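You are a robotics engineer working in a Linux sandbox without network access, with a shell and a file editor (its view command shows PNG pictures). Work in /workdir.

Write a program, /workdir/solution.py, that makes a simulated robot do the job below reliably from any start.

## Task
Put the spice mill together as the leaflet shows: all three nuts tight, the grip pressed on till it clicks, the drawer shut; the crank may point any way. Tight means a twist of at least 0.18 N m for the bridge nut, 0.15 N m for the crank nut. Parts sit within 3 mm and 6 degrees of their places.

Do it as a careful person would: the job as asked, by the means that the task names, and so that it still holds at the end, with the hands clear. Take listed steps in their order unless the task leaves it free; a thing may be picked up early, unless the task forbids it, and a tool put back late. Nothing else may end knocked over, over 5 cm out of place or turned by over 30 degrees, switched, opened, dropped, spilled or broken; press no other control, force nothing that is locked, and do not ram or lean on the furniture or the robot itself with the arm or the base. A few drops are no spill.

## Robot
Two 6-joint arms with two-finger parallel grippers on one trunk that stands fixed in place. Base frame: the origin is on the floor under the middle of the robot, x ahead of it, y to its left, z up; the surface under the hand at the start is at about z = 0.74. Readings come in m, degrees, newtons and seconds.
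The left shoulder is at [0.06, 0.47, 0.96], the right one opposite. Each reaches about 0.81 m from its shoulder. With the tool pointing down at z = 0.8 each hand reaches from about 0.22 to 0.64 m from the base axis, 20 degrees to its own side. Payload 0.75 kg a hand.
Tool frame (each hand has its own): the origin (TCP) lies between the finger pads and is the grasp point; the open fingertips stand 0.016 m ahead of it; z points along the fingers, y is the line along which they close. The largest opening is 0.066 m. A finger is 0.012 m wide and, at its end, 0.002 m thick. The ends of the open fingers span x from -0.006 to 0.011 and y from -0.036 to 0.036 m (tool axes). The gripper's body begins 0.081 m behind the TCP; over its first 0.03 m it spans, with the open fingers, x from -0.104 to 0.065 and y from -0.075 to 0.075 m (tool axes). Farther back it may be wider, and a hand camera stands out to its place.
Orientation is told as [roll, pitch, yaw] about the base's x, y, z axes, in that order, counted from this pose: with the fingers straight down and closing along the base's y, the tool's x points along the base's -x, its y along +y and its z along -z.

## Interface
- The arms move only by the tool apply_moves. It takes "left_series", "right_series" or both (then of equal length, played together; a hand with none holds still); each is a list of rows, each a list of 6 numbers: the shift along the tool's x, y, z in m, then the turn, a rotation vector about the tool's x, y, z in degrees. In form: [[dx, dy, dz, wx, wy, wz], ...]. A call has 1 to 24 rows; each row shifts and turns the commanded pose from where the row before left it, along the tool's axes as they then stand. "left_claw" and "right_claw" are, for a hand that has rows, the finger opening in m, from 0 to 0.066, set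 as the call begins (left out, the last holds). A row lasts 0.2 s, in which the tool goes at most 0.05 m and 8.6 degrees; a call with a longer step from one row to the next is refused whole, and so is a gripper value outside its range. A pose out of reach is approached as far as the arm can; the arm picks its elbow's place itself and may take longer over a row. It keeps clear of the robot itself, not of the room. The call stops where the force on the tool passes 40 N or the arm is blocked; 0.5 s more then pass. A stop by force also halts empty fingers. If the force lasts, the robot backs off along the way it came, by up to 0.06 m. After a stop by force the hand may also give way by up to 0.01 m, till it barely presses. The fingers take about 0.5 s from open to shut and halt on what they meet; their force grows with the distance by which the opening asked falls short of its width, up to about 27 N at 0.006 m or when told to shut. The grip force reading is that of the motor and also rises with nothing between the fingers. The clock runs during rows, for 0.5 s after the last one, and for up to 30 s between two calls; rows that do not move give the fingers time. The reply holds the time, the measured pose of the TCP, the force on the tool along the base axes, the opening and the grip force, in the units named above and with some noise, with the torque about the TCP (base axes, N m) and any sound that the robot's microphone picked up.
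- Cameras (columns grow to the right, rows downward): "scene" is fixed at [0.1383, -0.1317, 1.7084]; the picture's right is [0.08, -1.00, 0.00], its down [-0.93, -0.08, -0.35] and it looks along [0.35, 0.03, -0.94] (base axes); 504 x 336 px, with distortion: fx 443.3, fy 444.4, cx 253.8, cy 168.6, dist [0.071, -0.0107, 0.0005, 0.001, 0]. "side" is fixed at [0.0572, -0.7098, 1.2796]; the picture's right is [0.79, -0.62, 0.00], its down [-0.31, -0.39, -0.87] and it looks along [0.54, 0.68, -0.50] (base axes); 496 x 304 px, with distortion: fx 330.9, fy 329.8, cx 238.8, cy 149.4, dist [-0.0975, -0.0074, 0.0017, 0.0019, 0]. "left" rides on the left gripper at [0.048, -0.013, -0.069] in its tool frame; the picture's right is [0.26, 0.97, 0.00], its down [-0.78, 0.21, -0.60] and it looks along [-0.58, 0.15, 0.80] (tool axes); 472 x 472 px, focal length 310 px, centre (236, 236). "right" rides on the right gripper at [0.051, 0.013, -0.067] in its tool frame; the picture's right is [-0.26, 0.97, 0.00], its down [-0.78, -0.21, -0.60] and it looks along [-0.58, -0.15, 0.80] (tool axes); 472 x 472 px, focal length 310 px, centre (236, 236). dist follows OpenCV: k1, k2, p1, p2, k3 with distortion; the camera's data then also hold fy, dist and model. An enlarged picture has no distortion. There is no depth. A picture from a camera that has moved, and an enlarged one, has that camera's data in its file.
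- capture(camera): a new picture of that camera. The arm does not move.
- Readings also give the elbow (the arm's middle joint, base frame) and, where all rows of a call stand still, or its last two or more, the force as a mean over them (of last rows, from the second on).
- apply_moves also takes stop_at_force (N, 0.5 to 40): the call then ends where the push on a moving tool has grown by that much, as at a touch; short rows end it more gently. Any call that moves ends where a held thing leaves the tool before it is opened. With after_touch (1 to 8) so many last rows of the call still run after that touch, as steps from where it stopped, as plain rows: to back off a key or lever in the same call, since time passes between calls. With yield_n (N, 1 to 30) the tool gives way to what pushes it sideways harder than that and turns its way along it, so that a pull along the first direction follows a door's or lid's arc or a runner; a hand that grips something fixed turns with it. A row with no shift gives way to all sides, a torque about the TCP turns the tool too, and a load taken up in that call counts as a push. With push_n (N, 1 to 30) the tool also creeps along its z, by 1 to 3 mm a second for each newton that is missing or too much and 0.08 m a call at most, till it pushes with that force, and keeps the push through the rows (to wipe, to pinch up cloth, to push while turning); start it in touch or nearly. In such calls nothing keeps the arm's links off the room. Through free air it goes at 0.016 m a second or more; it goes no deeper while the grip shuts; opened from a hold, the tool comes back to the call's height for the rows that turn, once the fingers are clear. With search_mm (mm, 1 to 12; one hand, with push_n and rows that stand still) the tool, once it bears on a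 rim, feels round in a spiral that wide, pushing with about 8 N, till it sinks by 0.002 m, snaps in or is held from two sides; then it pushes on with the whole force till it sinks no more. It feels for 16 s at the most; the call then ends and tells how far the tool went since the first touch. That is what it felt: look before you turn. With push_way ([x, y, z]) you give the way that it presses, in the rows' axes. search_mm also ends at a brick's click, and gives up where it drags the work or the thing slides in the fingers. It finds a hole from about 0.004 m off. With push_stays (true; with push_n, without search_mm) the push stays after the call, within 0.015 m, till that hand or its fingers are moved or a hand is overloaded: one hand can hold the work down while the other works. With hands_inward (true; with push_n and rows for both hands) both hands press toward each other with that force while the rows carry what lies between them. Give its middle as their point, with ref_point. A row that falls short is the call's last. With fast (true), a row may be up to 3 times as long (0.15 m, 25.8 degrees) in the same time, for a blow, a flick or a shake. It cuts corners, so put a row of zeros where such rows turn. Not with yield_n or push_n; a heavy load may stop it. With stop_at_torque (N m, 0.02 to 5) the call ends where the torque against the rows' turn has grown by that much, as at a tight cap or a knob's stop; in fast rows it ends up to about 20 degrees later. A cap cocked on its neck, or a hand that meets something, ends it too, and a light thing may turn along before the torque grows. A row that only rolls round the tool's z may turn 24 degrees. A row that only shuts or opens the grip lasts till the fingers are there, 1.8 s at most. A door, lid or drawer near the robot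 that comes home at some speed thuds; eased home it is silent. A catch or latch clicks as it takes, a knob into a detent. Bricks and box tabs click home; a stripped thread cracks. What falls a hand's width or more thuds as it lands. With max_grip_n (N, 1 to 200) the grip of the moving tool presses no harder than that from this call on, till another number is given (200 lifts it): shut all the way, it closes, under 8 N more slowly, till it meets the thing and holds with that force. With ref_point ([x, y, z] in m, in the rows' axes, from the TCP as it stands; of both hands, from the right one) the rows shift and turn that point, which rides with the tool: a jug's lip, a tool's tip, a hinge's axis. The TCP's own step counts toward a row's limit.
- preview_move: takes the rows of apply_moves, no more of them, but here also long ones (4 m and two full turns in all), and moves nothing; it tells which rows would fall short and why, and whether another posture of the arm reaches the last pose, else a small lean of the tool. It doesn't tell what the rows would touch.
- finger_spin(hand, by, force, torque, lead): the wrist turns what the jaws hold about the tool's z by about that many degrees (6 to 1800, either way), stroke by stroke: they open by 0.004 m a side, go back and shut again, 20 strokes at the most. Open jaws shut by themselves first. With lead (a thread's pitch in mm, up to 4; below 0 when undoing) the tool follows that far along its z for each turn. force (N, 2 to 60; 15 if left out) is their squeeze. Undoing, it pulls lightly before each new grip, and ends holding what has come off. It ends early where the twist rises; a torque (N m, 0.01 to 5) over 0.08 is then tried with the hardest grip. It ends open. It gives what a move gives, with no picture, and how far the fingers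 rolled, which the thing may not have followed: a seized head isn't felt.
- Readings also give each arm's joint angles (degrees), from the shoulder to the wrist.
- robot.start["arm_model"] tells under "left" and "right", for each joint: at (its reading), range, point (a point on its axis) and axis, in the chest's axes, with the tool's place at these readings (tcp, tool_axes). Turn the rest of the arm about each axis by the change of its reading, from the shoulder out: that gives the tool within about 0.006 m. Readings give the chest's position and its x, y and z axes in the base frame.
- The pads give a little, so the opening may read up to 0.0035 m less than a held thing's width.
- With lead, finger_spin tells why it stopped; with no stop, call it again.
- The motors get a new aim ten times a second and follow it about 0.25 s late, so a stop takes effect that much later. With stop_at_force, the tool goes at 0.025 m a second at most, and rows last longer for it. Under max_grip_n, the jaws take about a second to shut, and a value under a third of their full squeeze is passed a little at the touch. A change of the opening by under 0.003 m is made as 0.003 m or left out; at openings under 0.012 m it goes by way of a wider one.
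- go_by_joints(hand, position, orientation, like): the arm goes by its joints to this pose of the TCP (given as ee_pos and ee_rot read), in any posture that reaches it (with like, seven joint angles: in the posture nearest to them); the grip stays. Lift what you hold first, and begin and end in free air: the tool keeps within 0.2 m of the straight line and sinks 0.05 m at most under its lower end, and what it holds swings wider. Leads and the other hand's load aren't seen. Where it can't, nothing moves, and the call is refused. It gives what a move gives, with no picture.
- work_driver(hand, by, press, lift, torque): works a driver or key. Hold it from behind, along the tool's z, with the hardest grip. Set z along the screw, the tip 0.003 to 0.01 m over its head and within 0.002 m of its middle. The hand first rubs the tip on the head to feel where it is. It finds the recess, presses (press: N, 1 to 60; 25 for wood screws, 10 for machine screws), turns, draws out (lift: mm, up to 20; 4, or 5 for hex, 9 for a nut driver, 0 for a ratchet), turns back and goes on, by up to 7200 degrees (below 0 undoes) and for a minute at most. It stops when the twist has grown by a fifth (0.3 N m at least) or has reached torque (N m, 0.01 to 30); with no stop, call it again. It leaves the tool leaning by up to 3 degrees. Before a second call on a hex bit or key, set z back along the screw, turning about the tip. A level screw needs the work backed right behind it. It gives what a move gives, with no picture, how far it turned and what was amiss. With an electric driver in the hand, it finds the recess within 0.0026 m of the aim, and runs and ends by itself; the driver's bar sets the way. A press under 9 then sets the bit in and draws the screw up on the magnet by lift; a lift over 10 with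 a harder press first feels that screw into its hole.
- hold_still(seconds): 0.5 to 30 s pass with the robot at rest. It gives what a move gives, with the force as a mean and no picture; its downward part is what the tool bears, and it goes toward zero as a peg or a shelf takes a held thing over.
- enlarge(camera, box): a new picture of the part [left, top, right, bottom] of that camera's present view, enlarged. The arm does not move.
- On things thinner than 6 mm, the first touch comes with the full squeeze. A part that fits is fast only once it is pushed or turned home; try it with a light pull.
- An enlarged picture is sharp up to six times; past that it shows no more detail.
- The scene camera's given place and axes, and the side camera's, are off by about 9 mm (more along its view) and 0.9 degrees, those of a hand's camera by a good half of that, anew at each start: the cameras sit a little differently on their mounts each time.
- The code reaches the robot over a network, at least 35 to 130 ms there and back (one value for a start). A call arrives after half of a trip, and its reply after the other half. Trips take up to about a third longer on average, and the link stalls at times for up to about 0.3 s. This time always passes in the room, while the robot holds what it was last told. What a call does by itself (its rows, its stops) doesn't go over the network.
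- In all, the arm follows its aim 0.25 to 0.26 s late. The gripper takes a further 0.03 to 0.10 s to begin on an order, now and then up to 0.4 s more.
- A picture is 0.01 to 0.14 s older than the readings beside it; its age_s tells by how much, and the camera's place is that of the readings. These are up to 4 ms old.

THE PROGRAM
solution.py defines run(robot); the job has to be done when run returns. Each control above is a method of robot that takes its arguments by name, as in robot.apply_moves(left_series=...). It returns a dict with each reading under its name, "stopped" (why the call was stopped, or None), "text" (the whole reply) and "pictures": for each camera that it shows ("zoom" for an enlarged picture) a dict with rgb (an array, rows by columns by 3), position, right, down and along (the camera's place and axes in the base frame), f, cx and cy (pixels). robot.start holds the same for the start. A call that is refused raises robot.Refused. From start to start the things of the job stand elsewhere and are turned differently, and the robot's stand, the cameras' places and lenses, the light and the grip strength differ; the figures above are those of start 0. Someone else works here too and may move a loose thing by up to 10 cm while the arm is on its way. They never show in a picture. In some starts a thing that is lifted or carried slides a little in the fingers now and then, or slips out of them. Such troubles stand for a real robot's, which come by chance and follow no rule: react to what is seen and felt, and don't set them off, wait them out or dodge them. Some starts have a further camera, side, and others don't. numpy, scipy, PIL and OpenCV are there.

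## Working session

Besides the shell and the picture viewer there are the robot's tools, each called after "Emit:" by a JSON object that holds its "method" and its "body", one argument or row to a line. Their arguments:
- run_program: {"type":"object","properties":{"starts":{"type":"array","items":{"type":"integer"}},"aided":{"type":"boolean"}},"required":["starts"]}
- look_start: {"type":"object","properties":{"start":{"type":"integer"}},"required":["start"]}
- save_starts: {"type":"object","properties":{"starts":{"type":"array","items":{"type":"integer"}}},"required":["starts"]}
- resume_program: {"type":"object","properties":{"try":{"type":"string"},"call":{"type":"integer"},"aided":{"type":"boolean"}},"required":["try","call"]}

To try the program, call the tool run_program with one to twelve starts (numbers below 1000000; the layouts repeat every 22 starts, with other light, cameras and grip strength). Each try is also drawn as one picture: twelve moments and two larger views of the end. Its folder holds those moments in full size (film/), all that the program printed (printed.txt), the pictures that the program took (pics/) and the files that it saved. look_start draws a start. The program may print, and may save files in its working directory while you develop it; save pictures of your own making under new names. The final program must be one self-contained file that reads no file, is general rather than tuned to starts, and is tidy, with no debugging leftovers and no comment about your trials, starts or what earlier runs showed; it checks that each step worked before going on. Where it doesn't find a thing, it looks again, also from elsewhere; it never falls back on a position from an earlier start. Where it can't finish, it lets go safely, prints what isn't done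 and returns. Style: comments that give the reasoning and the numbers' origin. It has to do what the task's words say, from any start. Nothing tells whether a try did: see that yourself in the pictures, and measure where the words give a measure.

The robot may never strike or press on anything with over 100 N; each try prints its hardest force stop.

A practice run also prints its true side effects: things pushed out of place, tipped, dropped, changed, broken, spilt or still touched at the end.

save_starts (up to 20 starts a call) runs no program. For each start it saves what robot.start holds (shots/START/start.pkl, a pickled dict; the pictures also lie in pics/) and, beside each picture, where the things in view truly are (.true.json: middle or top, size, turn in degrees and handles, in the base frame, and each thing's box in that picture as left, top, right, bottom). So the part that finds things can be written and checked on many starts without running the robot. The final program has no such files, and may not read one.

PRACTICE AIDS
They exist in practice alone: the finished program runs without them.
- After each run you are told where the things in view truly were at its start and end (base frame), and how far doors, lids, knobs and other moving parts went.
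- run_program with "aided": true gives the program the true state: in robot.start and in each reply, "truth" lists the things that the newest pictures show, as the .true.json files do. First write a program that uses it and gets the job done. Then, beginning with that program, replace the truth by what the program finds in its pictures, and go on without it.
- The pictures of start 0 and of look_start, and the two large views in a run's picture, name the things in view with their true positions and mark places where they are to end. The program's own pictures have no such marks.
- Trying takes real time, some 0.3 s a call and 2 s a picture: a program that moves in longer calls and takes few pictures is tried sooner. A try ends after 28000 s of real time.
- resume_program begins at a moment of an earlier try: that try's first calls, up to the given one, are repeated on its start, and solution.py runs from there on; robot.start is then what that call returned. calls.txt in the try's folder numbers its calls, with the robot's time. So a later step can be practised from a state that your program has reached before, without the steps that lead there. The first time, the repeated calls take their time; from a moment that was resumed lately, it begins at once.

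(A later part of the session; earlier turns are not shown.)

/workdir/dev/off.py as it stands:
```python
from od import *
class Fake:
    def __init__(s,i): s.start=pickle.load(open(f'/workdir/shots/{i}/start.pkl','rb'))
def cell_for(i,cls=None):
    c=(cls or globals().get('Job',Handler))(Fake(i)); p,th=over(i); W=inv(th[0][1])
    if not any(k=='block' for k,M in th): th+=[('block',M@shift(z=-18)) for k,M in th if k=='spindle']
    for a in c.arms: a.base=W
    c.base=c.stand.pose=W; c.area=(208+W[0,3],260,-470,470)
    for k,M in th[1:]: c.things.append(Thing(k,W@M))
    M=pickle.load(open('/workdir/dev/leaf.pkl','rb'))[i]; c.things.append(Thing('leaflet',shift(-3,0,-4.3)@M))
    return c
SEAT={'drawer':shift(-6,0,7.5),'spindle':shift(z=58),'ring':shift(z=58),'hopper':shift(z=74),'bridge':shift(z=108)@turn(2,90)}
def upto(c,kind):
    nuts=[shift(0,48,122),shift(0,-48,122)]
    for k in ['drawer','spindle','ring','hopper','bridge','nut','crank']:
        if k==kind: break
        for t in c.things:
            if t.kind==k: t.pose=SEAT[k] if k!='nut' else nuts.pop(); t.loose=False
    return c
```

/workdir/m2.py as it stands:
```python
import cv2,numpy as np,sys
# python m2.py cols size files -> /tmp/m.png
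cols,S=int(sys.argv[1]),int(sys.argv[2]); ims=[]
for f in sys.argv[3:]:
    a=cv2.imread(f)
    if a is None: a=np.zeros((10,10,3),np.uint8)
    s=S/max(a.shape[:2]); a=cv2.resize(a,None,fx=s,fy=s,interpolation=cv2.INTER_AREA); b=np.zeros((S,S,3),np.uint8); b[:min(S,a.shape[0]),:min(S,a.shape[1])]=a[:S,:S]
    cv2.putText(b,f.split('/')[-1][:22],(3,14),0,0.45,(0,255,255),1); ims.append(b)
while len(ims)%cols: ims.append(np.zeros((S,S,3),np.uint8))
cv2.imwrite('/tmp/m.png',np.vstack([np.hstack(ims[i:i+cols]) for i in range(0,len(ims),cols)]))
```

```bash
cd /workdir; for s in 93 94 95 96 97 99 101 103; do echo "## $s"; grep -E "Trying|GAVE|  !|CARRY|SHOVE" runs/052_start$s/printed.txt | grep -v "torque\|'heard': 'snap'" | cut -c1-170 | head -24; done
```

```text
## 93
CARRY crank left 0.3 0.1 [   3.08   -0.     18.96 -177.27    0.     31.26] [-198.     -4.44    0.      0.      0.    120.  ]
CARRY drawer left 0.4 0.7 [ -14.92   -0.     26.46 -177.27    0.     31.26] [ -5.09 328.61   0.     0.     0.    20.  ]
CARRY grip right 1.9 0.3 [ 13.43   0.91  19.92  32.46 -80.3  -29.23] [-182.02  -88.82    7.74  -44.36  -63.35  -42.44]
Trying to put the ring burr on: the ring did not go into its place.
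   ! 826 {'stopped': "stopped in row 1 (left hand): the force on the tool changed by as much as was asked; the commanded pose now lies on the row's line, as fa
   ! 944 {'stopped': 'stopped in row 1 (right hand): the force on the tool passed its limit at 56 N (the readings are from after the stop); the commanded pose 
## 94
SHOVE bridge right 1.1 [-206.81 -237.94   21.5  -162.62   47.1    36.05] [26.87 26.87  0.  ] [-201.89 -161.99    0.      0.      0.    130.28]
CARRY cap right 0.1 0.2 [ -1.56   0.    19.86   0.   170.     0.  ] [-140.  -25.    0.    0.    0.   40.]
CARRY grip right 1.1 0.5 [   5.29   -2.49   27.84 -152.88   -8.76   49.67] [-142.77  -34.29    7.74   61.    -61.     91.76]
## 95
Trying to put the drawer in: the drawer is not where it was.
## 96
CARRY grip right 0.1 0.0 [   7.79    0.     26.5    -0.   -120.     -0.  ] [-232.02   38.82    7.74   39.15  -67.8    50.83]
   ! 416 {'stopped': 'stopped in row 7 (left hand): the held thing left the tool; the commanded pose is now the measured one', 'heard': 'thud', 'stopped in row
Trying to put the hopper on: the hopper slipped out of the fingers.
Trying to put the hopper on: the hopper is not where it seemed to be.
Trying to put the hopper on: the hopper is not where it seemed to be.
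Trying to put the hopper on: the hopper is not where it was.
Trying to put the hopper on: the hopper is not where it seemed to be.
Trying to put the hopper on: the hopper is not where it was.
Trying to put the hopper on: the hopper is not where it was.
Trying to put the hopper on: the hopper is not where it was.
CARRY hopper left 2.7 0.5 [  7.79   0.     3.5    0.   -60.     0.  ] [-142.77   40.73   25.37   60.19  -50.5    85.96]
Trying to put the hopper on: the hopper is not where it was.
Trying to put the hopper on: the hopper is not where it was.
Trying to put the hopper on: the hopper did not go into its place.
Trying to put the hopper on: the hopper did not go into its place.
GAVE UP put the hopper on
## 97
   ! 70 {'stopped': 'stopped in row 21 (right hand): the arm was blocked; the commanded pose is now the measured one', 'stopped in row 21 (right hand)': 'the 
Trying to find the mill and its parts: the right arm was stopped on its way: stopped in row 21 (right hand): the arm was blocked; the commanded pose is now the measured o
CARRY bridge right 0.0 0.2 [ -1.56   0.    20.86   0.   170.     0.  ] [-165. -100.    0.    0.    0.    0.]
   ! 637 {'stopped': "stopped in row 1 (right hand): the force on the tool changed by as much as was asked; the commanded pose now lies on the row's line, as f
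   ! 639 {'stopped': "stopped in row 18 (right hand): the force on the tool changed by as much as was asked; the commanded pose now lies on the row's line, as 
CARRY cap right 0.1 0.2 [ -3.08   0.    19.46   0.   160.     0.  ] [-165.  -75.    0.    0.    0.   80.]
## 99
CARRY grip right 0.1 0.0 [   8.56    0.     24.78   -0.   -108.     -0.  ] [-207.02   38.82    7.74   39.15  -67.8    50.83]
CARRY drawer left 0.4 0.4 [-21.08   0.    26.46   0.   160.     0.  ] [-131.92  156.78    0.      0.      0.     40.  ]
CARRY bridge right 0.0 0.2 [ -1.56   0.    20.86   0.   170.     0.  ] [ -65. -225.    0.    0.    0.   60.]
## 101
   ! 41 {'stopped': 'stopped in row 10 (left hand): the arm was blocked; the commanded pose is now the measured one', 'stopped in row 10 (left hand)': 'the ar
   ! 54 {'stopped': 'stopped in row 18 (left hand): the arm was blocked; the commanded pose is now the measured one', 'stopped in row 18 (left hand)': 'the ar
Trying to find the mill and its parts: the left arm was stopped on its way: stopped in row 18 (left hand): the arm was blocked; the commanded pose is now the measured one
Trying to stand the spindle in the body: the spindle sits askew.
CARRY ring left 0.0 0.0 [ -3.08   0.    29.46   0.   160.     0.  ] [-215.  125.    0.    0.    0.  -60.]
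   ! 456 {'left hand out of reach, approached as far as the arm can': 'row 1 (row 1: the arm is stretched; short by 0.004 m and 0.0 degrees)'}
Trying to tighten the crank nut: the cap is not where it was.
## 103
   ! 28 {'left hand out of reach, approached as far as the arm can': 'row 4 (row 4: the arm is stretched; short by 0.005 m and 0.0 degrees)'}
   ! 44 {'stopped': 'stopped in row 7 (left hand): the arm was blocked; the commanded pose is now the measured one', 'stopped in row 7 (left hand)': 'the arm 
   ! 52 {'stopped': 'stopped in row 18 (left hand): the arm was blocked; the commanded pose is now the measured one', 'stopped in row 18 (left hand)': 'the ar
Trying to find the mill and its parts: the left arm was stopped on its way: stopped in row 18 (left hand): the arm was blocked; the commanded pose is now the measured one
   ! 83 {'left hand out of reach, approached as far as the arm can': 'row 4 (row 4: the arm is stretched; short by 0.005 m and 0.0 degrees)'}
CARRY bridge right 0.6 0.2 [ -1.56   0.    20.86   0.   170.     0.  ] [ -90. -325.    0.    0.    0.   60.]
Trying to put the bridge on: the bridge is not where it was.
CARRY nut right 0.1 0.0 [ -3.08   0.    19.46   0.   160.     0.  ] [-165.   25.    0.    0.    0.   50.]
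Trying to put the crank on: the crank did not go into its place.
   ! 1118 {'left hand out of reach, approached as far as the arm can': 'row 9 (row 9: the arm is stretched; short by 0.003 m and 0.0 degrees)'}
```

View /workdir/runs/052_start96/film.png

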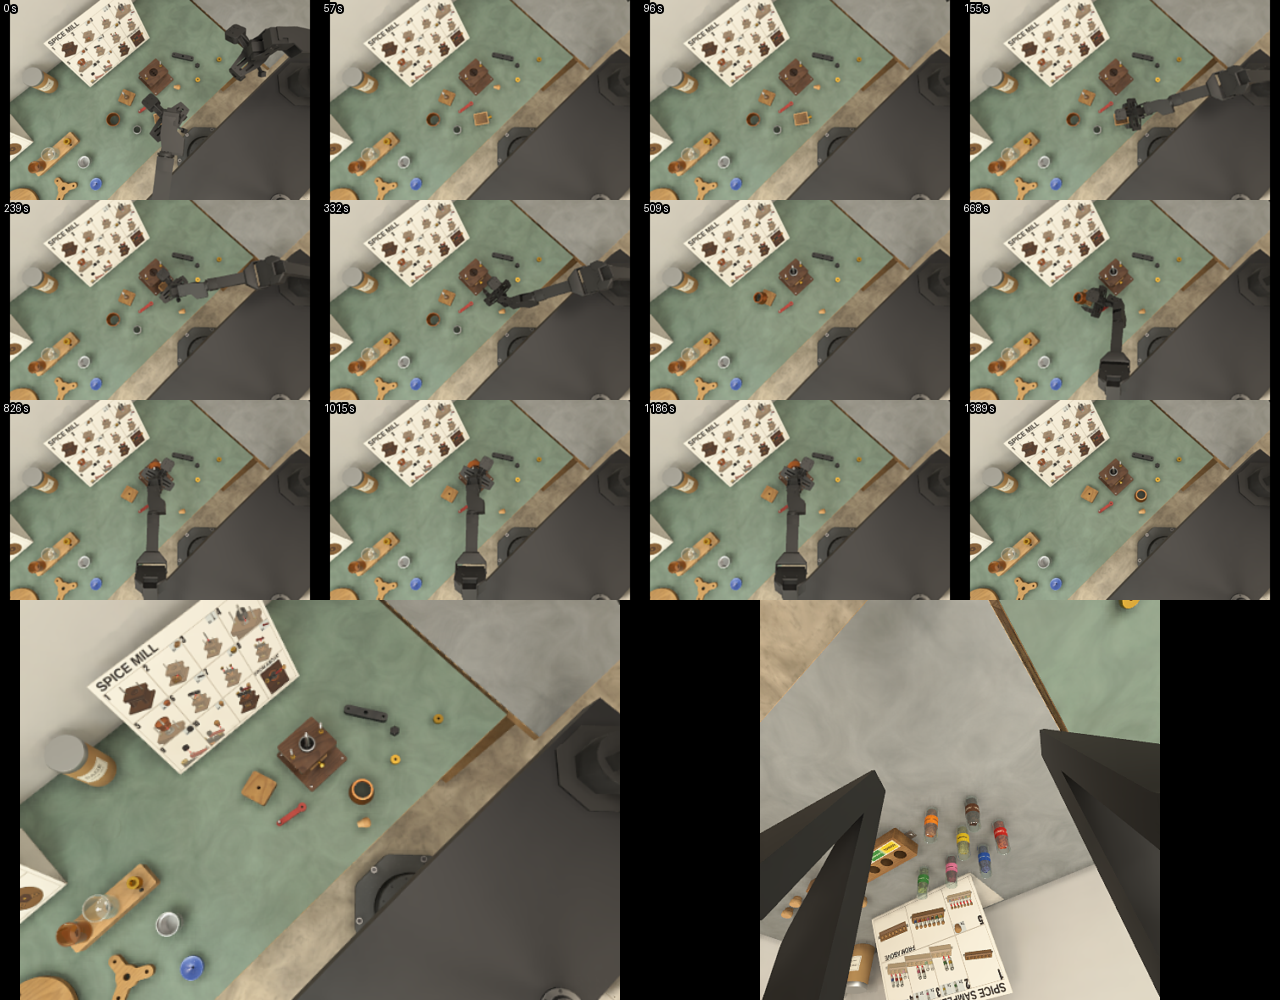

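```bash
cd /workdir && sed -n '/==== STEP 5/,$p' runs/052_start96/printed.txt | grep -v "sink\|wiggle" | cut -c1-170 | head -90
```

```text
==== STEP 5 put the hopper on call 394 t 472.5
PLAN hopper left 0.9 1.0 [ -6.16 -33.51  36.65] 40 [  0.    0.   75.5   0.    0.  -70. ]
   see 399 hopper 0.78 n544 d [ 0.83 -0.51  1.67 -0.41  0.07 -0.  ]
   see 401 hopper 0.79 n557 d [-0.19 -0.35  1.85 -0.43  0.04 -0.  ]
before [-0.17  0.55 -0.67 -0.04 -0.06  0.14]
width 3.6 [-0.47  0.08 -0.98  0.09 -0.23 -0.1 ]
   see 415 hopper 0.75 n473 d [-0.51 -0.68  0.13  1.11  0.45  0.27]
   see 415 hopper 0.75 n474 d [-0.51 -0.68  0.13  1.11  0.46  0.15]
   ! 416 {'stopped': 'stopped in row 7 (left hand): the held thing left the tool; the commanded pose is now the measured one', 'heard': 'thud', 'stopped in row
Trying to put the hopper on: the hopper slipped out of the fingers.
survey hopper 0.32 [  49.25  217.56   26.79   98.83   24.73 -121.18]
inspect hopper 0.2 [  51.    212.32   26.79  106.22   13.7  -130.24]
Trying to put the hopper on: the hopper is not where it seemed to be.
survey hopper 0.17 [ 41.71 241.3   26.79  78.94  46.86 -96.79]
survey hopper 0.0 None
survey hopper 0.15 [ 26.02 194.1   26.79  -8.43  78.08  10.34]
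survey hopper 0.36 [ 43.08 213.37  26.79 -10.72  77.88  13.14]
inspect hopper 0.15 [  56.53  226.41   26.79   97.43   26.61 -119.46]
Trying to put the hopper on: the hopper is not where it seemed to be.
survey hopper 0.18 [ 41.6  241.39  26.79  78.76  47.02 -96.56]
survey hopper 0.0 None
survey hopper 0.0 None
survey hopper 0.34 [ 27.85 207.31   0.     0.     0.     0.3 ]
inspect hopper 0.35 [ 25.55 205.39   0.     0.     0.    -2.95]
PLAN hopper left 1.8 1.0 [ -6.16 -33.51  36.65] 40 [  0.    0.   75.5   0.    0.  -70. ]
   see 480 hopper 0.13 n508 d [ 6.02  0.71  1.99 -0.32  0.16  0.  ]
Trying to put the hopper on: the hopper is not where it was.
survey hopper 0.17 [ 40.28 241.27  26.79  77.91  47.77 -95.53]
survey hopper 0.0 None
survey hopper 0.0 None
survey hopper 0.32 [  53.22  209.01   26.79  112.34    2.82 -137.75]
inspect hopper 0.18 [  49.14  218.96   26.79   98.45   25.25 -120.71]
Trying to put the hopper on: the hopper is not where it seemed to be.
survey hopper 0.31 [ 25.87 206.23   0.     0.     0.    -1.94]
inspect hopper 0.37 [ 25.54 205.33   0.     0.     0.    -2.43]
PLAN hopper left 1.8 1.0 [ -6.16 -33.51  36.65] 40 [  0.    0.   75.5   0.    0.  -70. ]
   see 520 hopper 0.16 n499 d [ 6.59 -0.76  0.18 -0.18 -0.08 -0.  ]
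   see 522 hopper 0.14 n491 d [ 1.39 -0.69  0.36 -0.22  0.32  0.  ]
Trying to put the hopper on: the hopper is not where it was.
survey hopper 0.34 [ 25.52 205.17   0.     0.     0.    -1.79]
inspect hopper 0.36 [ 25.48 205.45   0.     0.     0.    -3.49]
PLAN hopper left 1.7 1.0 [ -6.16 -33.51  36.65] 40 [  0.    0.   75.5   0.    0.  -70. ]
   see 540 hopper 0.16 n497 d [ 7.04 -1.08  0.19 -0.15 -0.15 -0.  ]
   see 542 hopper 0.13 n509 d [ 0.66 -0.49  0.09 -0.44  0.29  0.  ]
Trying to put the hopper on: the hopper is not where it was.
survey hopper 0.33 [ 25.85 206.23   0.     0.     0.    -2.03]
inspect hopper 0.38 [ 25.53 205.48   0.     0.     0.    -2.79]
PLAN hopper left 1.8 1.0 [ -6.16 -33.51  36.65] 40 [  0.    0.   75.5   0.    0.  -70. ]
   see 560 hopper 0.16 n487 d [ 6.84 -1.34  0.26 -0.5   0.27  0.  ]
   see 562 hopper 0.14 n509 d [ 1.09 -0.92 -0.22 -0.3   0.04  0.  ]
Trying to put the hopper on: the hopper is not where it was.
survey hopper 0.3 [ 25.57 205.16   0.     0.     0.     0.12]
inspect hopper 0.33 [ 38.44 215.3   34.    -1.26 180.     0.  ]
CARRY hopper left 2.7 0.5 [  7.79   0.     3.5    0.   -60.     0.  ] [-142.77   40.73   25.37   60.19  -50.5    85.96]
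   see 579 hopper 0.08 n317 d [ 2.44 -3.74 14.87  0.02  0.28 -0.  ]
Trying to put the hopper on: the hopper is not where it was.
survey hopper 0.29 [ 25.94 206.32   0.     0.     0.    -1.71]
survey hopper 0.0 None
survey hopper 0.0 None
survey hopper 0.35 [ 29.87 206.1    0.     0.     0.     0.37]
inspect hopper 0.35 [ 25.63 205.87   0.     0.     0.    -0.15]
PLAN hopper left 1.8 1.0 [ -6.16 -33.51  36.65] 40 [  0.    0.   75.5   0.    0.  -70. ]
   see 605 hopper 0.17 n504 d [ 6.02 -0.72  1.39 -0.34  0.22  0.  ]
   see 607 hopper 0.13 n537 d [-0.12 -0.82  1.11 -0.5   0.44  0.  ]
Trying to put the hopper on: the hopper is not where it was.
survey hopper 0.35 [ 25.95 206.2    0.     0.     0.    -2.05]
inspect hopper 0.37 [ 25.52 205.41   0.     0.     0.    -3.76]
PLAN hopper left 1.7 1.0 [ -6.16 -33.51  36.65] 40 [  0.    0.   75.5   0.    0.  -70. ]
   see 625 hopper 0.16 n497 d [ 6.68 -1.48  0.09 -0.19  0.08  0.  ]
   see 627 hopper 0.15 n511 d [ 1.03 -0.14  0.14 -0.11  0.17 -0.  ]
before [ 0.3  -0.38  0.01 -0.24 -0.03  0.13]
width 5.5 [-1.39 -3.08 -2.19 -0.24 -0.03 -0.17]
   see 639 hopper 0.13 n506 d [-4.42 -1.61  2.92 -1.45  0.08 -1.01]
   see 639 hopper 0.14 n297 d [ 0.04 11.62 14.37 21.76 -4.71  5.55]
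   see 655 mill 0.77 n176 d [-0.62 -0.    0.01 -0.04 -0.59  0.19]
   see 656 hopper 0.12 n496 d [-1.68  0.07 -2.79  0.82  1.    0.99]
   see 656 hopper 0.15 n312 d [-6.9   1.04 14.99 16.02  4.56  3.86]
  LEFT hopper 10 5.3 [ 1.58  1.16  5.28 -0.1  -0.15  0.65]
   see 671 mill 0.79 n158 d [-0.42 -0.89 -0.37  0.11 -0.8   0.16]
   see 672 hopper 0.11 n476 d [-0.96 -0.38 -2.97 -1.37  0.83  0.31]
   see 672 hopper 0.20 n258 d [-7.09 13.03 14.5  26.96  8.87  6.81]
  LEFT hopper 10 6.4 [ 0.78 -2.33  6.35 -0.53 -0.3   0.01]
   see 698 mill 0.82 n154 d [-0.9  -0.97  0.02 -0.02 -0.69  0.21]
   see 699 hopper 0.17 n451 d [-2.64 -4.24  1.38  2.21 -0.26 -1.26]
   see 699 hopper 0.17 n262 d [-7.75 11.39 15.18 24.03  8.98  6.95]
  LEFT hopper 10 5.6 [ 0.83 -1.98  5.62 -0.08 -0.62 -0.46]
   see 730 mill 0.83 n151 d [-0.81 -0.93  0.05  0.09 -0.74  0.2 ]
   see 731 hopper 0.16 n447 d [-2.78 -4.42  1.32  1.77  0.01 -1.68]
   see 731 hopper 0.17 n285 d [-11.08  10.46  14.43  27.39   9.21   8.7 ]
  LEFT hopper 10 5.2 [ 1.63  0.78  5.23 -0.03 -0.14  0.25]
```

```bash
cd /workdir && for x in "97 70" "101 41" "101 54" "103 44" "103 52"; do set -- $x; echo "## $1 call $2"; awk -v n=$2 '$1>=n-4 && $1<=n+1' runs/052_start$1/moves.txt | cut -c1-330; done
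```

```text
## 97 call 70
66 61.0 apply r 3 [17.2 -1.1 21.7  0.2 -7.2 -0.4] {} -> [0.4712, 0.0055, 0.9809] [0.0, -18.1, 49.3] F [7.0, 8.4, 4.8] T [-0.05, 0.05, 0.02] w 0.066 0.1 
68 62.9 apply r 5 [  3.4   0.1 -51.5  -0.   -0.    0.2] {} -> [0.4713, 0.0056, 0.9806] [0.0, -18.1, 49.3] F [6.6, 7.4, 5.0] T [-0.03, 0.06, -0.02] w 0.066 0.1 
69 65.0 go_by r 1 [0. 0. 0. 0. 0. 0.] {'hand': 'right', 'position': [np.float64(0.30108164215525407), np.float64(-0.5577465417725287), np.float64(1.1301884041875574)], 'orientation': [np.float64(1.5902773407317584e-15), np.float64(-3.0000000000000044), np.float64(-20.000000000000004)], 'like': [np.float64(-20.0), np.float64(-20.
70 70.3 apply r 21 [-193.7  453.2  389.1  -36.2  -21.8  -90.7] {} -> [0.4357, -0.1046, 0.9749] [21.6, 7.1, 61.1] F [6.2, 6.4, 3.6] T [0.14, -0.19, -0.11] w 0.066 0.1 {'stopped': 'stopped in row 21 (right hand): the arm was blocked; the commanded pose is now the measured one', 'stopped in row 21 (right hand)': 'the arm was blocke
71 72.1 apply r 6 [ 24.1  25.9 -43.1  -0.1  -0.1   0.2] {} -> [0.4202, -0.1165, 1.0185] [22.0, 7.9, 61.5] F [2.1, 1.5, -0.8] T [0.01, 0.01, 0.0] w 0.066 0.0 
## 101 call 41
37 31.6 apply l 24 [ 176.1 -700.5   79.2   14.7  -33.1   31. ] {} -> [0.2327, -0.1163, 0.9309] [7.0, -29.8, -16.1] F [2.0, -5.7, 1.2] T [0.05, 0.03, 0.02] w 0.066 0.0 
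38 32.4 apply l 1 [-37.9  20.4  21.3   2.2  -2.8   1.5] {} -> [0.28, -0.1153, 0.9298] [6.6, -31.5, -17.0] F [1.8, -5.0, 2.2] T [0.01, 0.12, -0.02] w 0.066 0.0 
39 35.3 apply l 12 [-91.2  78.1  76.4   7.7  -9.3   5.1] {} -> [0.4207, -0.0943, 0.9263] [4.9, -34.4, -24.0] F [4.9, -11.2, 4.2] T [0.08, 0.01, 0.02] w 0.066 0.0 
41 38.5 apply l 10 [-38.1  28.7 -96.3  -0.    0.1  -0.2] {} -> [0.4267, -0.0911, 0.9256] [5.3, -34.0, -24.9] F [1.7, -3.2, 0.6] T [-0.02, -0.02, -0.02] w 0.066 0.1 {'stopped': 'stopped in row 10 (left hand): the arm was blocked; the commanded pose is now the measured one', 'stopped in row 10 (left hand)': 'the arm was blocked; t
42 41.1 go_by l 1 [0. 0. 0. 0. 0. 0.] {'hand': 'left', 'position': [np.float64(0.30108164215525407), np.float64(0.5577465417725287), np.float64(1.1301884041875574)], 'orientation': [np.float64(-1.5902773407317584e-15), np.float64(-3.0000000000000044), np.float64(20.000000000000004)], 'like': [np.float64(-20.0), np.float64(-20.0)
## 101 call 54
50 60.3 apply l 17 [-139.4  109.9   92.7   12.5  -25.     6.6] {} -> [0.4647, -0.0714, 1.0585] [-18.1, -36.1, -33.3] F [7.4, -10.0, 6.8] T [0.02, 0.01, 0.0] w 0.066 0.0 
52 61.2 apply l 1 [ 0.  0. -0.  0. -0. -0.] {} -> [0.4645, -0.0718, 1.0586] [-18.3, -36.2, -33.3] F [7.4, -9.0, 7.2] T [0.05, 0.0, 0.02] w 0.066 0.0 
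53 63.4 go_by l 1 [0. 0. 0. 0. 0. 0.] {'hand': 'left', 'position': [np.float64(0.30108164215525407), np.float64(0.5577465417725287), np.float64(1.1301884041875574)], 'orientation': [np.float64(-1.5902773407317584e-15), np.float64(-3.0000000000000044), np.float64(20.000000000000004)], 'like': [np.float64(-20.0), np.float64(-20.0)
54 68.1 apply l 18 [-137.2 -514.2  302.8   33.4  -14.8   75.4] {} -> [0.3989, 0.0739, 1.0012] [-12.8, 10.7, -48.8] F [0.7, -1.1, 3.4] T [-0.11, -0.12, 0.02] w 0.066 0.1 {'stopped': 'stopped in row 18 (left hand): the arm was blocked; the commanded pose is now the measured one', 'stopped in row 18 (left hand)': 'the arm was block
55 69.4 apply l 4 [ 19.   -7.2 -27.4   0.   -0.   -0.1] {} -> [0.3896, 0.0831, 1.0256] [-12.8, 11.6, -48.7] F [-0.6, -0.3, -0.3] T [0.02, 0.0, -0.01] w 0.066 0.1 
## 103 call 44
40 29.1 go_by l 1 [0. 0. 0. 0. 0. 0.] {'hand': 'left', 'position': [np.float64(0.30108164215525407), np.float64(0.5577465417725287), np.float64(1.1301884041875574)], 'orientation': [np.float64(-1.5902773407317584e-15), np.float64(-3.0000000000000044), np.float64(20.000000000000004)], 'like': [np.float64(-20.0), np.float64(-20.0)
41 34.2 apply l 22 [ 185.1 -602.7   87.8   14.5  -32.2   24.4] {} -> [0.257, -0.0157, 0.9428] [26.0, -17.1, -5.4] F [1.2, -4.5, 1.9] T [-0.08, -0.02, -0.05] w 0.0661 0.0 
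42 38.4 apply l 18 [-160.2   35.8  113.3   29.7  -26.7    5.3] {} -> [0.4836, -0.097, 0.9607] [-10.0, -41.6, -15.9] F [-0.7, 2.2, -0.2] T [0.04, 0.03, -0.02] w 0.0661 0.2 
44 41.1 apply l 7 [-37.7   3.4 -67.3  -0.2  -0.   -0.3] {} -> [0.4793, -0.1007, 0.9519] [-9.6, -40.9, -16.7] F [-1.8, 3.2, -2.4] T [0.05, 0.01, 0.05] w 0.0661 0.0 {'stopped': 'stopped in row 7 (left hand): the arm was blocked; the commanded pose is now the measured one', 'stopped in row 7 (left hand)': 'the arm was blocked; the 
45 43.8 go_by l 1 [0. 0. 0. 0. 0. 0.] {'hand': 'left', 'position': [np.float64(0.30108164215525407), np.float64(0.5577465417725287), np.float64(1.1301884041875574)], 'orientation': [np.float64(-1.5902773407317584e-15), np.float64(-3.0000000000000044), np.float64(20.000000000000004)], 'like': [np.float64(-20.0), np.float64(-20.0)
## 103 call 52
48 52.0 apply l 5 [40.4 10.3 22.2 -7.5  4.9  3.3] {} -> [0.4931, -0.0104, 1.0315] [2.6, -29.7, -38.3] F [-0.7, 2.0, -0.3] T [0.08, 0.01, 0.03] w 0.0661 0.1 
50 53.0 apply l 1 [-2.8  1.  -9.2 -0.   0.  -0.2] {} -> [0.4929, -0.0104, 1.0312] [2.6, -29.6, -38.3] F [-0.8, 0.4, 0.0] T [0.06, 0.03, 0.04] w 0.0661 0.1 
51 55.2 go_by l 1 [0. 0. 0. 0. 0. 0.] {'hand': 'left', 'position': [np.float64(0.30108164215525407), np.float64(0.5577465417725287), np.float64(1.1301884041875574)], 'orientation': [np.float64(-1.5902773407317584e-15), np.float64(-3.0000000000000044), np.float64(20.000000000000004)], 'like': [np.float64(-20.0), np.float64(-20.0)
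52 59.9 apply l 18 [  25.7 -544.9  149.4   22.7  -13.3   40.2] {} -> [0.4027, 0.0882, 1.0775] [0.3, 0.1, -13.9] F [1.0, -3.0, 1.7] T [-0.07, -0.03, -0.01] w 0.0661 0.1 {'stopped': 'stopped in row 18 (left hand): the arm was blocked; the commanded pose is now the measured one', 'stopped in row 18 (left hand)': 'the arm was blocke
53 60.7 apply l 1 [ 0.  0.  0. -0.  0.  0.] {} -> [0.4027, 0.0882, 1.0776] [0.3, 0.1, -13.9] F [1.3, -2.0, 1.6] T [-0.05, -0.05, 0.01] w 0.0661 0.1 
```

```bash
cd /workdir && ls runs/052_start96/t*.pkl | tr '\n' ' '; cat dev/cap0.py; cat dev/tv.py; cat dev/ckl.py; tail -30 dev/hooks.py | cut -c1-220
```

```text
runs/052_start96/t0028.pkl runs/052_start96/t0430.pkl runs/052_start96/t0433.pkl runs/052_start96/t0446.pkl runs/052_start96/t0449.pkl runs/052_start96/t0451.pkl runs/052_start96/t0453.pkl runs/052_start96/t0455.pkl runs/052_start96/t0467.pkl runs/052_start96/t0470.pkl runs/052_start96/t0472.pkl runs/052_start96/t0474.pkl runs/052_start96/t0476.pkl runs/052_start96/t0493.pkl runs/052_start96/t0496.pkl runs/052_start96/t0498.pkl runs/052_start96/t0500.pkl runs/052_start96/t0503.pkl runs/052_start96/t0515.pkl runs/052_start96/t0516.pkl runs/052_start96/t0535.pkl runs/052_start96/t0536.pkl runs/052_start96/t0555.pkl runs/052_start96/t0556.pkl runs/052_start96/t0575.pkl runs/052_start96/t0576.pkl runs/052_start96/t0592.pkl runs/052_start96/t0595.pkl runs/052_start96/t0597.pkl runs/052_start96/t0599.pkl runs/052_start96/t0601.pkl runs/052_start96/t0620.pkl runs/052_start96/t0621.pkl from off import *
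import time
def tv(f):
    d=pickle.load(open(f,'rb')); v=View.__new__(View)
    p=dict(rgb=d['rgb'],f=d['f'],cx=d['centre'][0],cy=d['centre'][1])
    v=View(p,d['camera'],[(FINGER_MASKS[int(k[-1])] if k.startswith('finger') else SHAPES[k],M) for k,M in d['blockers']]); v.centre=d['centre']
    return v,d['stand']
if __name__=='__main__':
  for f in ['049_start30/t0991','049_start30/t1037','049_start30/t1041','049_start30/t1070','049_start30/t1218']:
    v,st=tv(f'/workdir/runs/{f}.pkl'); t0=time.time()
    b,t=Tints(v,st).search('cap',[(SHAPES['mill'],np.eye(4)),(SHAPES['cap'],CAP_SEAT)][:1],(4,4,1.5,.5,.5,8),None)
    print(f,round(b,2),t.middle,slant(t.pose).round(),t.pose[2,:3],round(time.time()-t0,1))
  for f in ['049_start45/t0971']:
    v,st=tv(f'/workdir/runs/{f}.pkl'); t0=time.time()
    b,t=Tints(v,st).search('grip',[(SHAPES['mill'],np.eye(4)),(SHAPES['block'],shift(0,137.6)@turn(2,21.4)),(SHAPES['leaflet'],shift(150,-120)@LEAFLET_LEAN)],(4,4,1.5,.5,.5,8),None)
    print(f,round(b,2),t.middle,slant(t.pose).round(),round(time.time()-t0,1))
import sys,pickle,cv2
for i,f in enumerate(sys.argv[1:]):
    d=pickle.load(open(f,'rb')); cv2.imwrite(f'/tmp/tv{i}.png',d['rgb'][:,:,::-1]); print(d['rgb'].shape)
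import sol
from sol import *
import pickle,sys,time
np.set_printoptions(precision=1,suppress=True,linewidth=200)
def unstate(o,memo,cls):
    if type(o) is tuple and o and isinstance(o[0],str) and o[0]=='@robot': return None
    if type(o) is tuple and o and isinstance(o[0],str) and o[0]=='@shape': return SHAPES.get(o[1])
    if type(o) is dict and '@cls' in o:
        if id(o) not in memo:
            c=cls if o['@cls']=='Job' else getattr(sol,o['@cls']); memo[id(o)]=x=c.__new__(c); x.__dict__.update({k:unstate(v,memo,cls) for k,v in o.items() if k!='@cls'})
        return memo[id(o)]
    if type(o) in(list,tuple): return type(o)(unstate(v,memo,cls) for v in o)
    if type(o) is dict: return {k:unstate(v,memo,cls) for k,v in o.items()}
    return o
def load(run,tag,cls=Job):
    n,st,start=pickle.load(open(f'/workdir/runs/{run}/ck_{tag}.pkl','rb')); return unstate(st,{},cls)
def thing(c,kind): return [t for t in c.things if t.kind==kind][0]
    if type(o) is dict: return {k:state(v,memo) for k,v in o.items()}
    return o
def unstate(o,robot,memo):
    if type(o) is tuple and o and isinstance(o[0],str) and o[0]=='@robot': return robot
    if type(o) is tuple and o and isinstance(o[0],str) and o[0]=='@shape': return SHAPES.get(o[1])
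    if type(o) is dict and '@cls' in o:
        if id(o) not in memo:
            c=globals()['Job' if o['@cls']=='Cell' and 'Job' in globals() else o['@cls']]; memo[id(o)]=x=c.__new__(c); x.__dict__.update({k:unstate(v,robot,memo) for k,v in o.items() if k!='@cls'})
        return memo[id(o)]
    if type(o) in(list,tuple): return type(o)(unstate(v,robot,memo) for v in o)
    if type(o) is dict: return {k:unstate(v,robot,memo) for k,v in o.items()}
    return o
def save(cell,tag):
    cell.arms[0].take(cell.robot.hold_still(seconds=0.5))
    pickle.dump((cell.robot.n,state(cell,{}),cell.robot.start),open(f'ck_{tag}.pkl','wb')); print(f'CHECKPOINT {tag} call {cell.robot.n} t {cell.robot.t} wall {time.time()-T0:.0f}')
def restore(robot,path):
    n,st,start=pickle.load(open(path,'rb')); r=Rec(robot,n); ROBOT[0]=r; cell=unstate(st,r,{})
    for a in cell.arms: a.take(robot.start)
    r.start=start
    cell.setbacks=0
    return cell
T0=time.time()
def again(f,*a):
    try: return f(*a)
    except Trouble as e: print('TROUBLE',e); return f(*a)
_tinit=Tints.__init__
def _t2(s,view,stand,area=MAT):
    _tinit(s,view,stand,area)
    if ROBOT[0] and ROBOT[0].n>20: pickle.dump(dict(rgb=view.rgb,f=view.f,centre=view.centre,camera=view.camera,blockers=[(KIND.get(id(x),'finger%d'%(x is FINGER_MASKS[1])),M) for x,M in view.blockers],area=area,stand=st
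Tints.__init__=_t2
```

```bash
cd /workdir && python dev/tv.py runs/052_start96/t0430.pkl runs/052_start96/t0433.pkl runs/052_start96/t0476.pkl runs/052_start96/t0453.pkl && python m2.py 2 640 /tmp/tv0.png /tmp/tv1.png /tmp/tv2.png /tmp/tv3.png
```

```text
(1213, 1340, 3)
(472, 472, 3)
(332, 504, 3)
(472, 472, 3)
```

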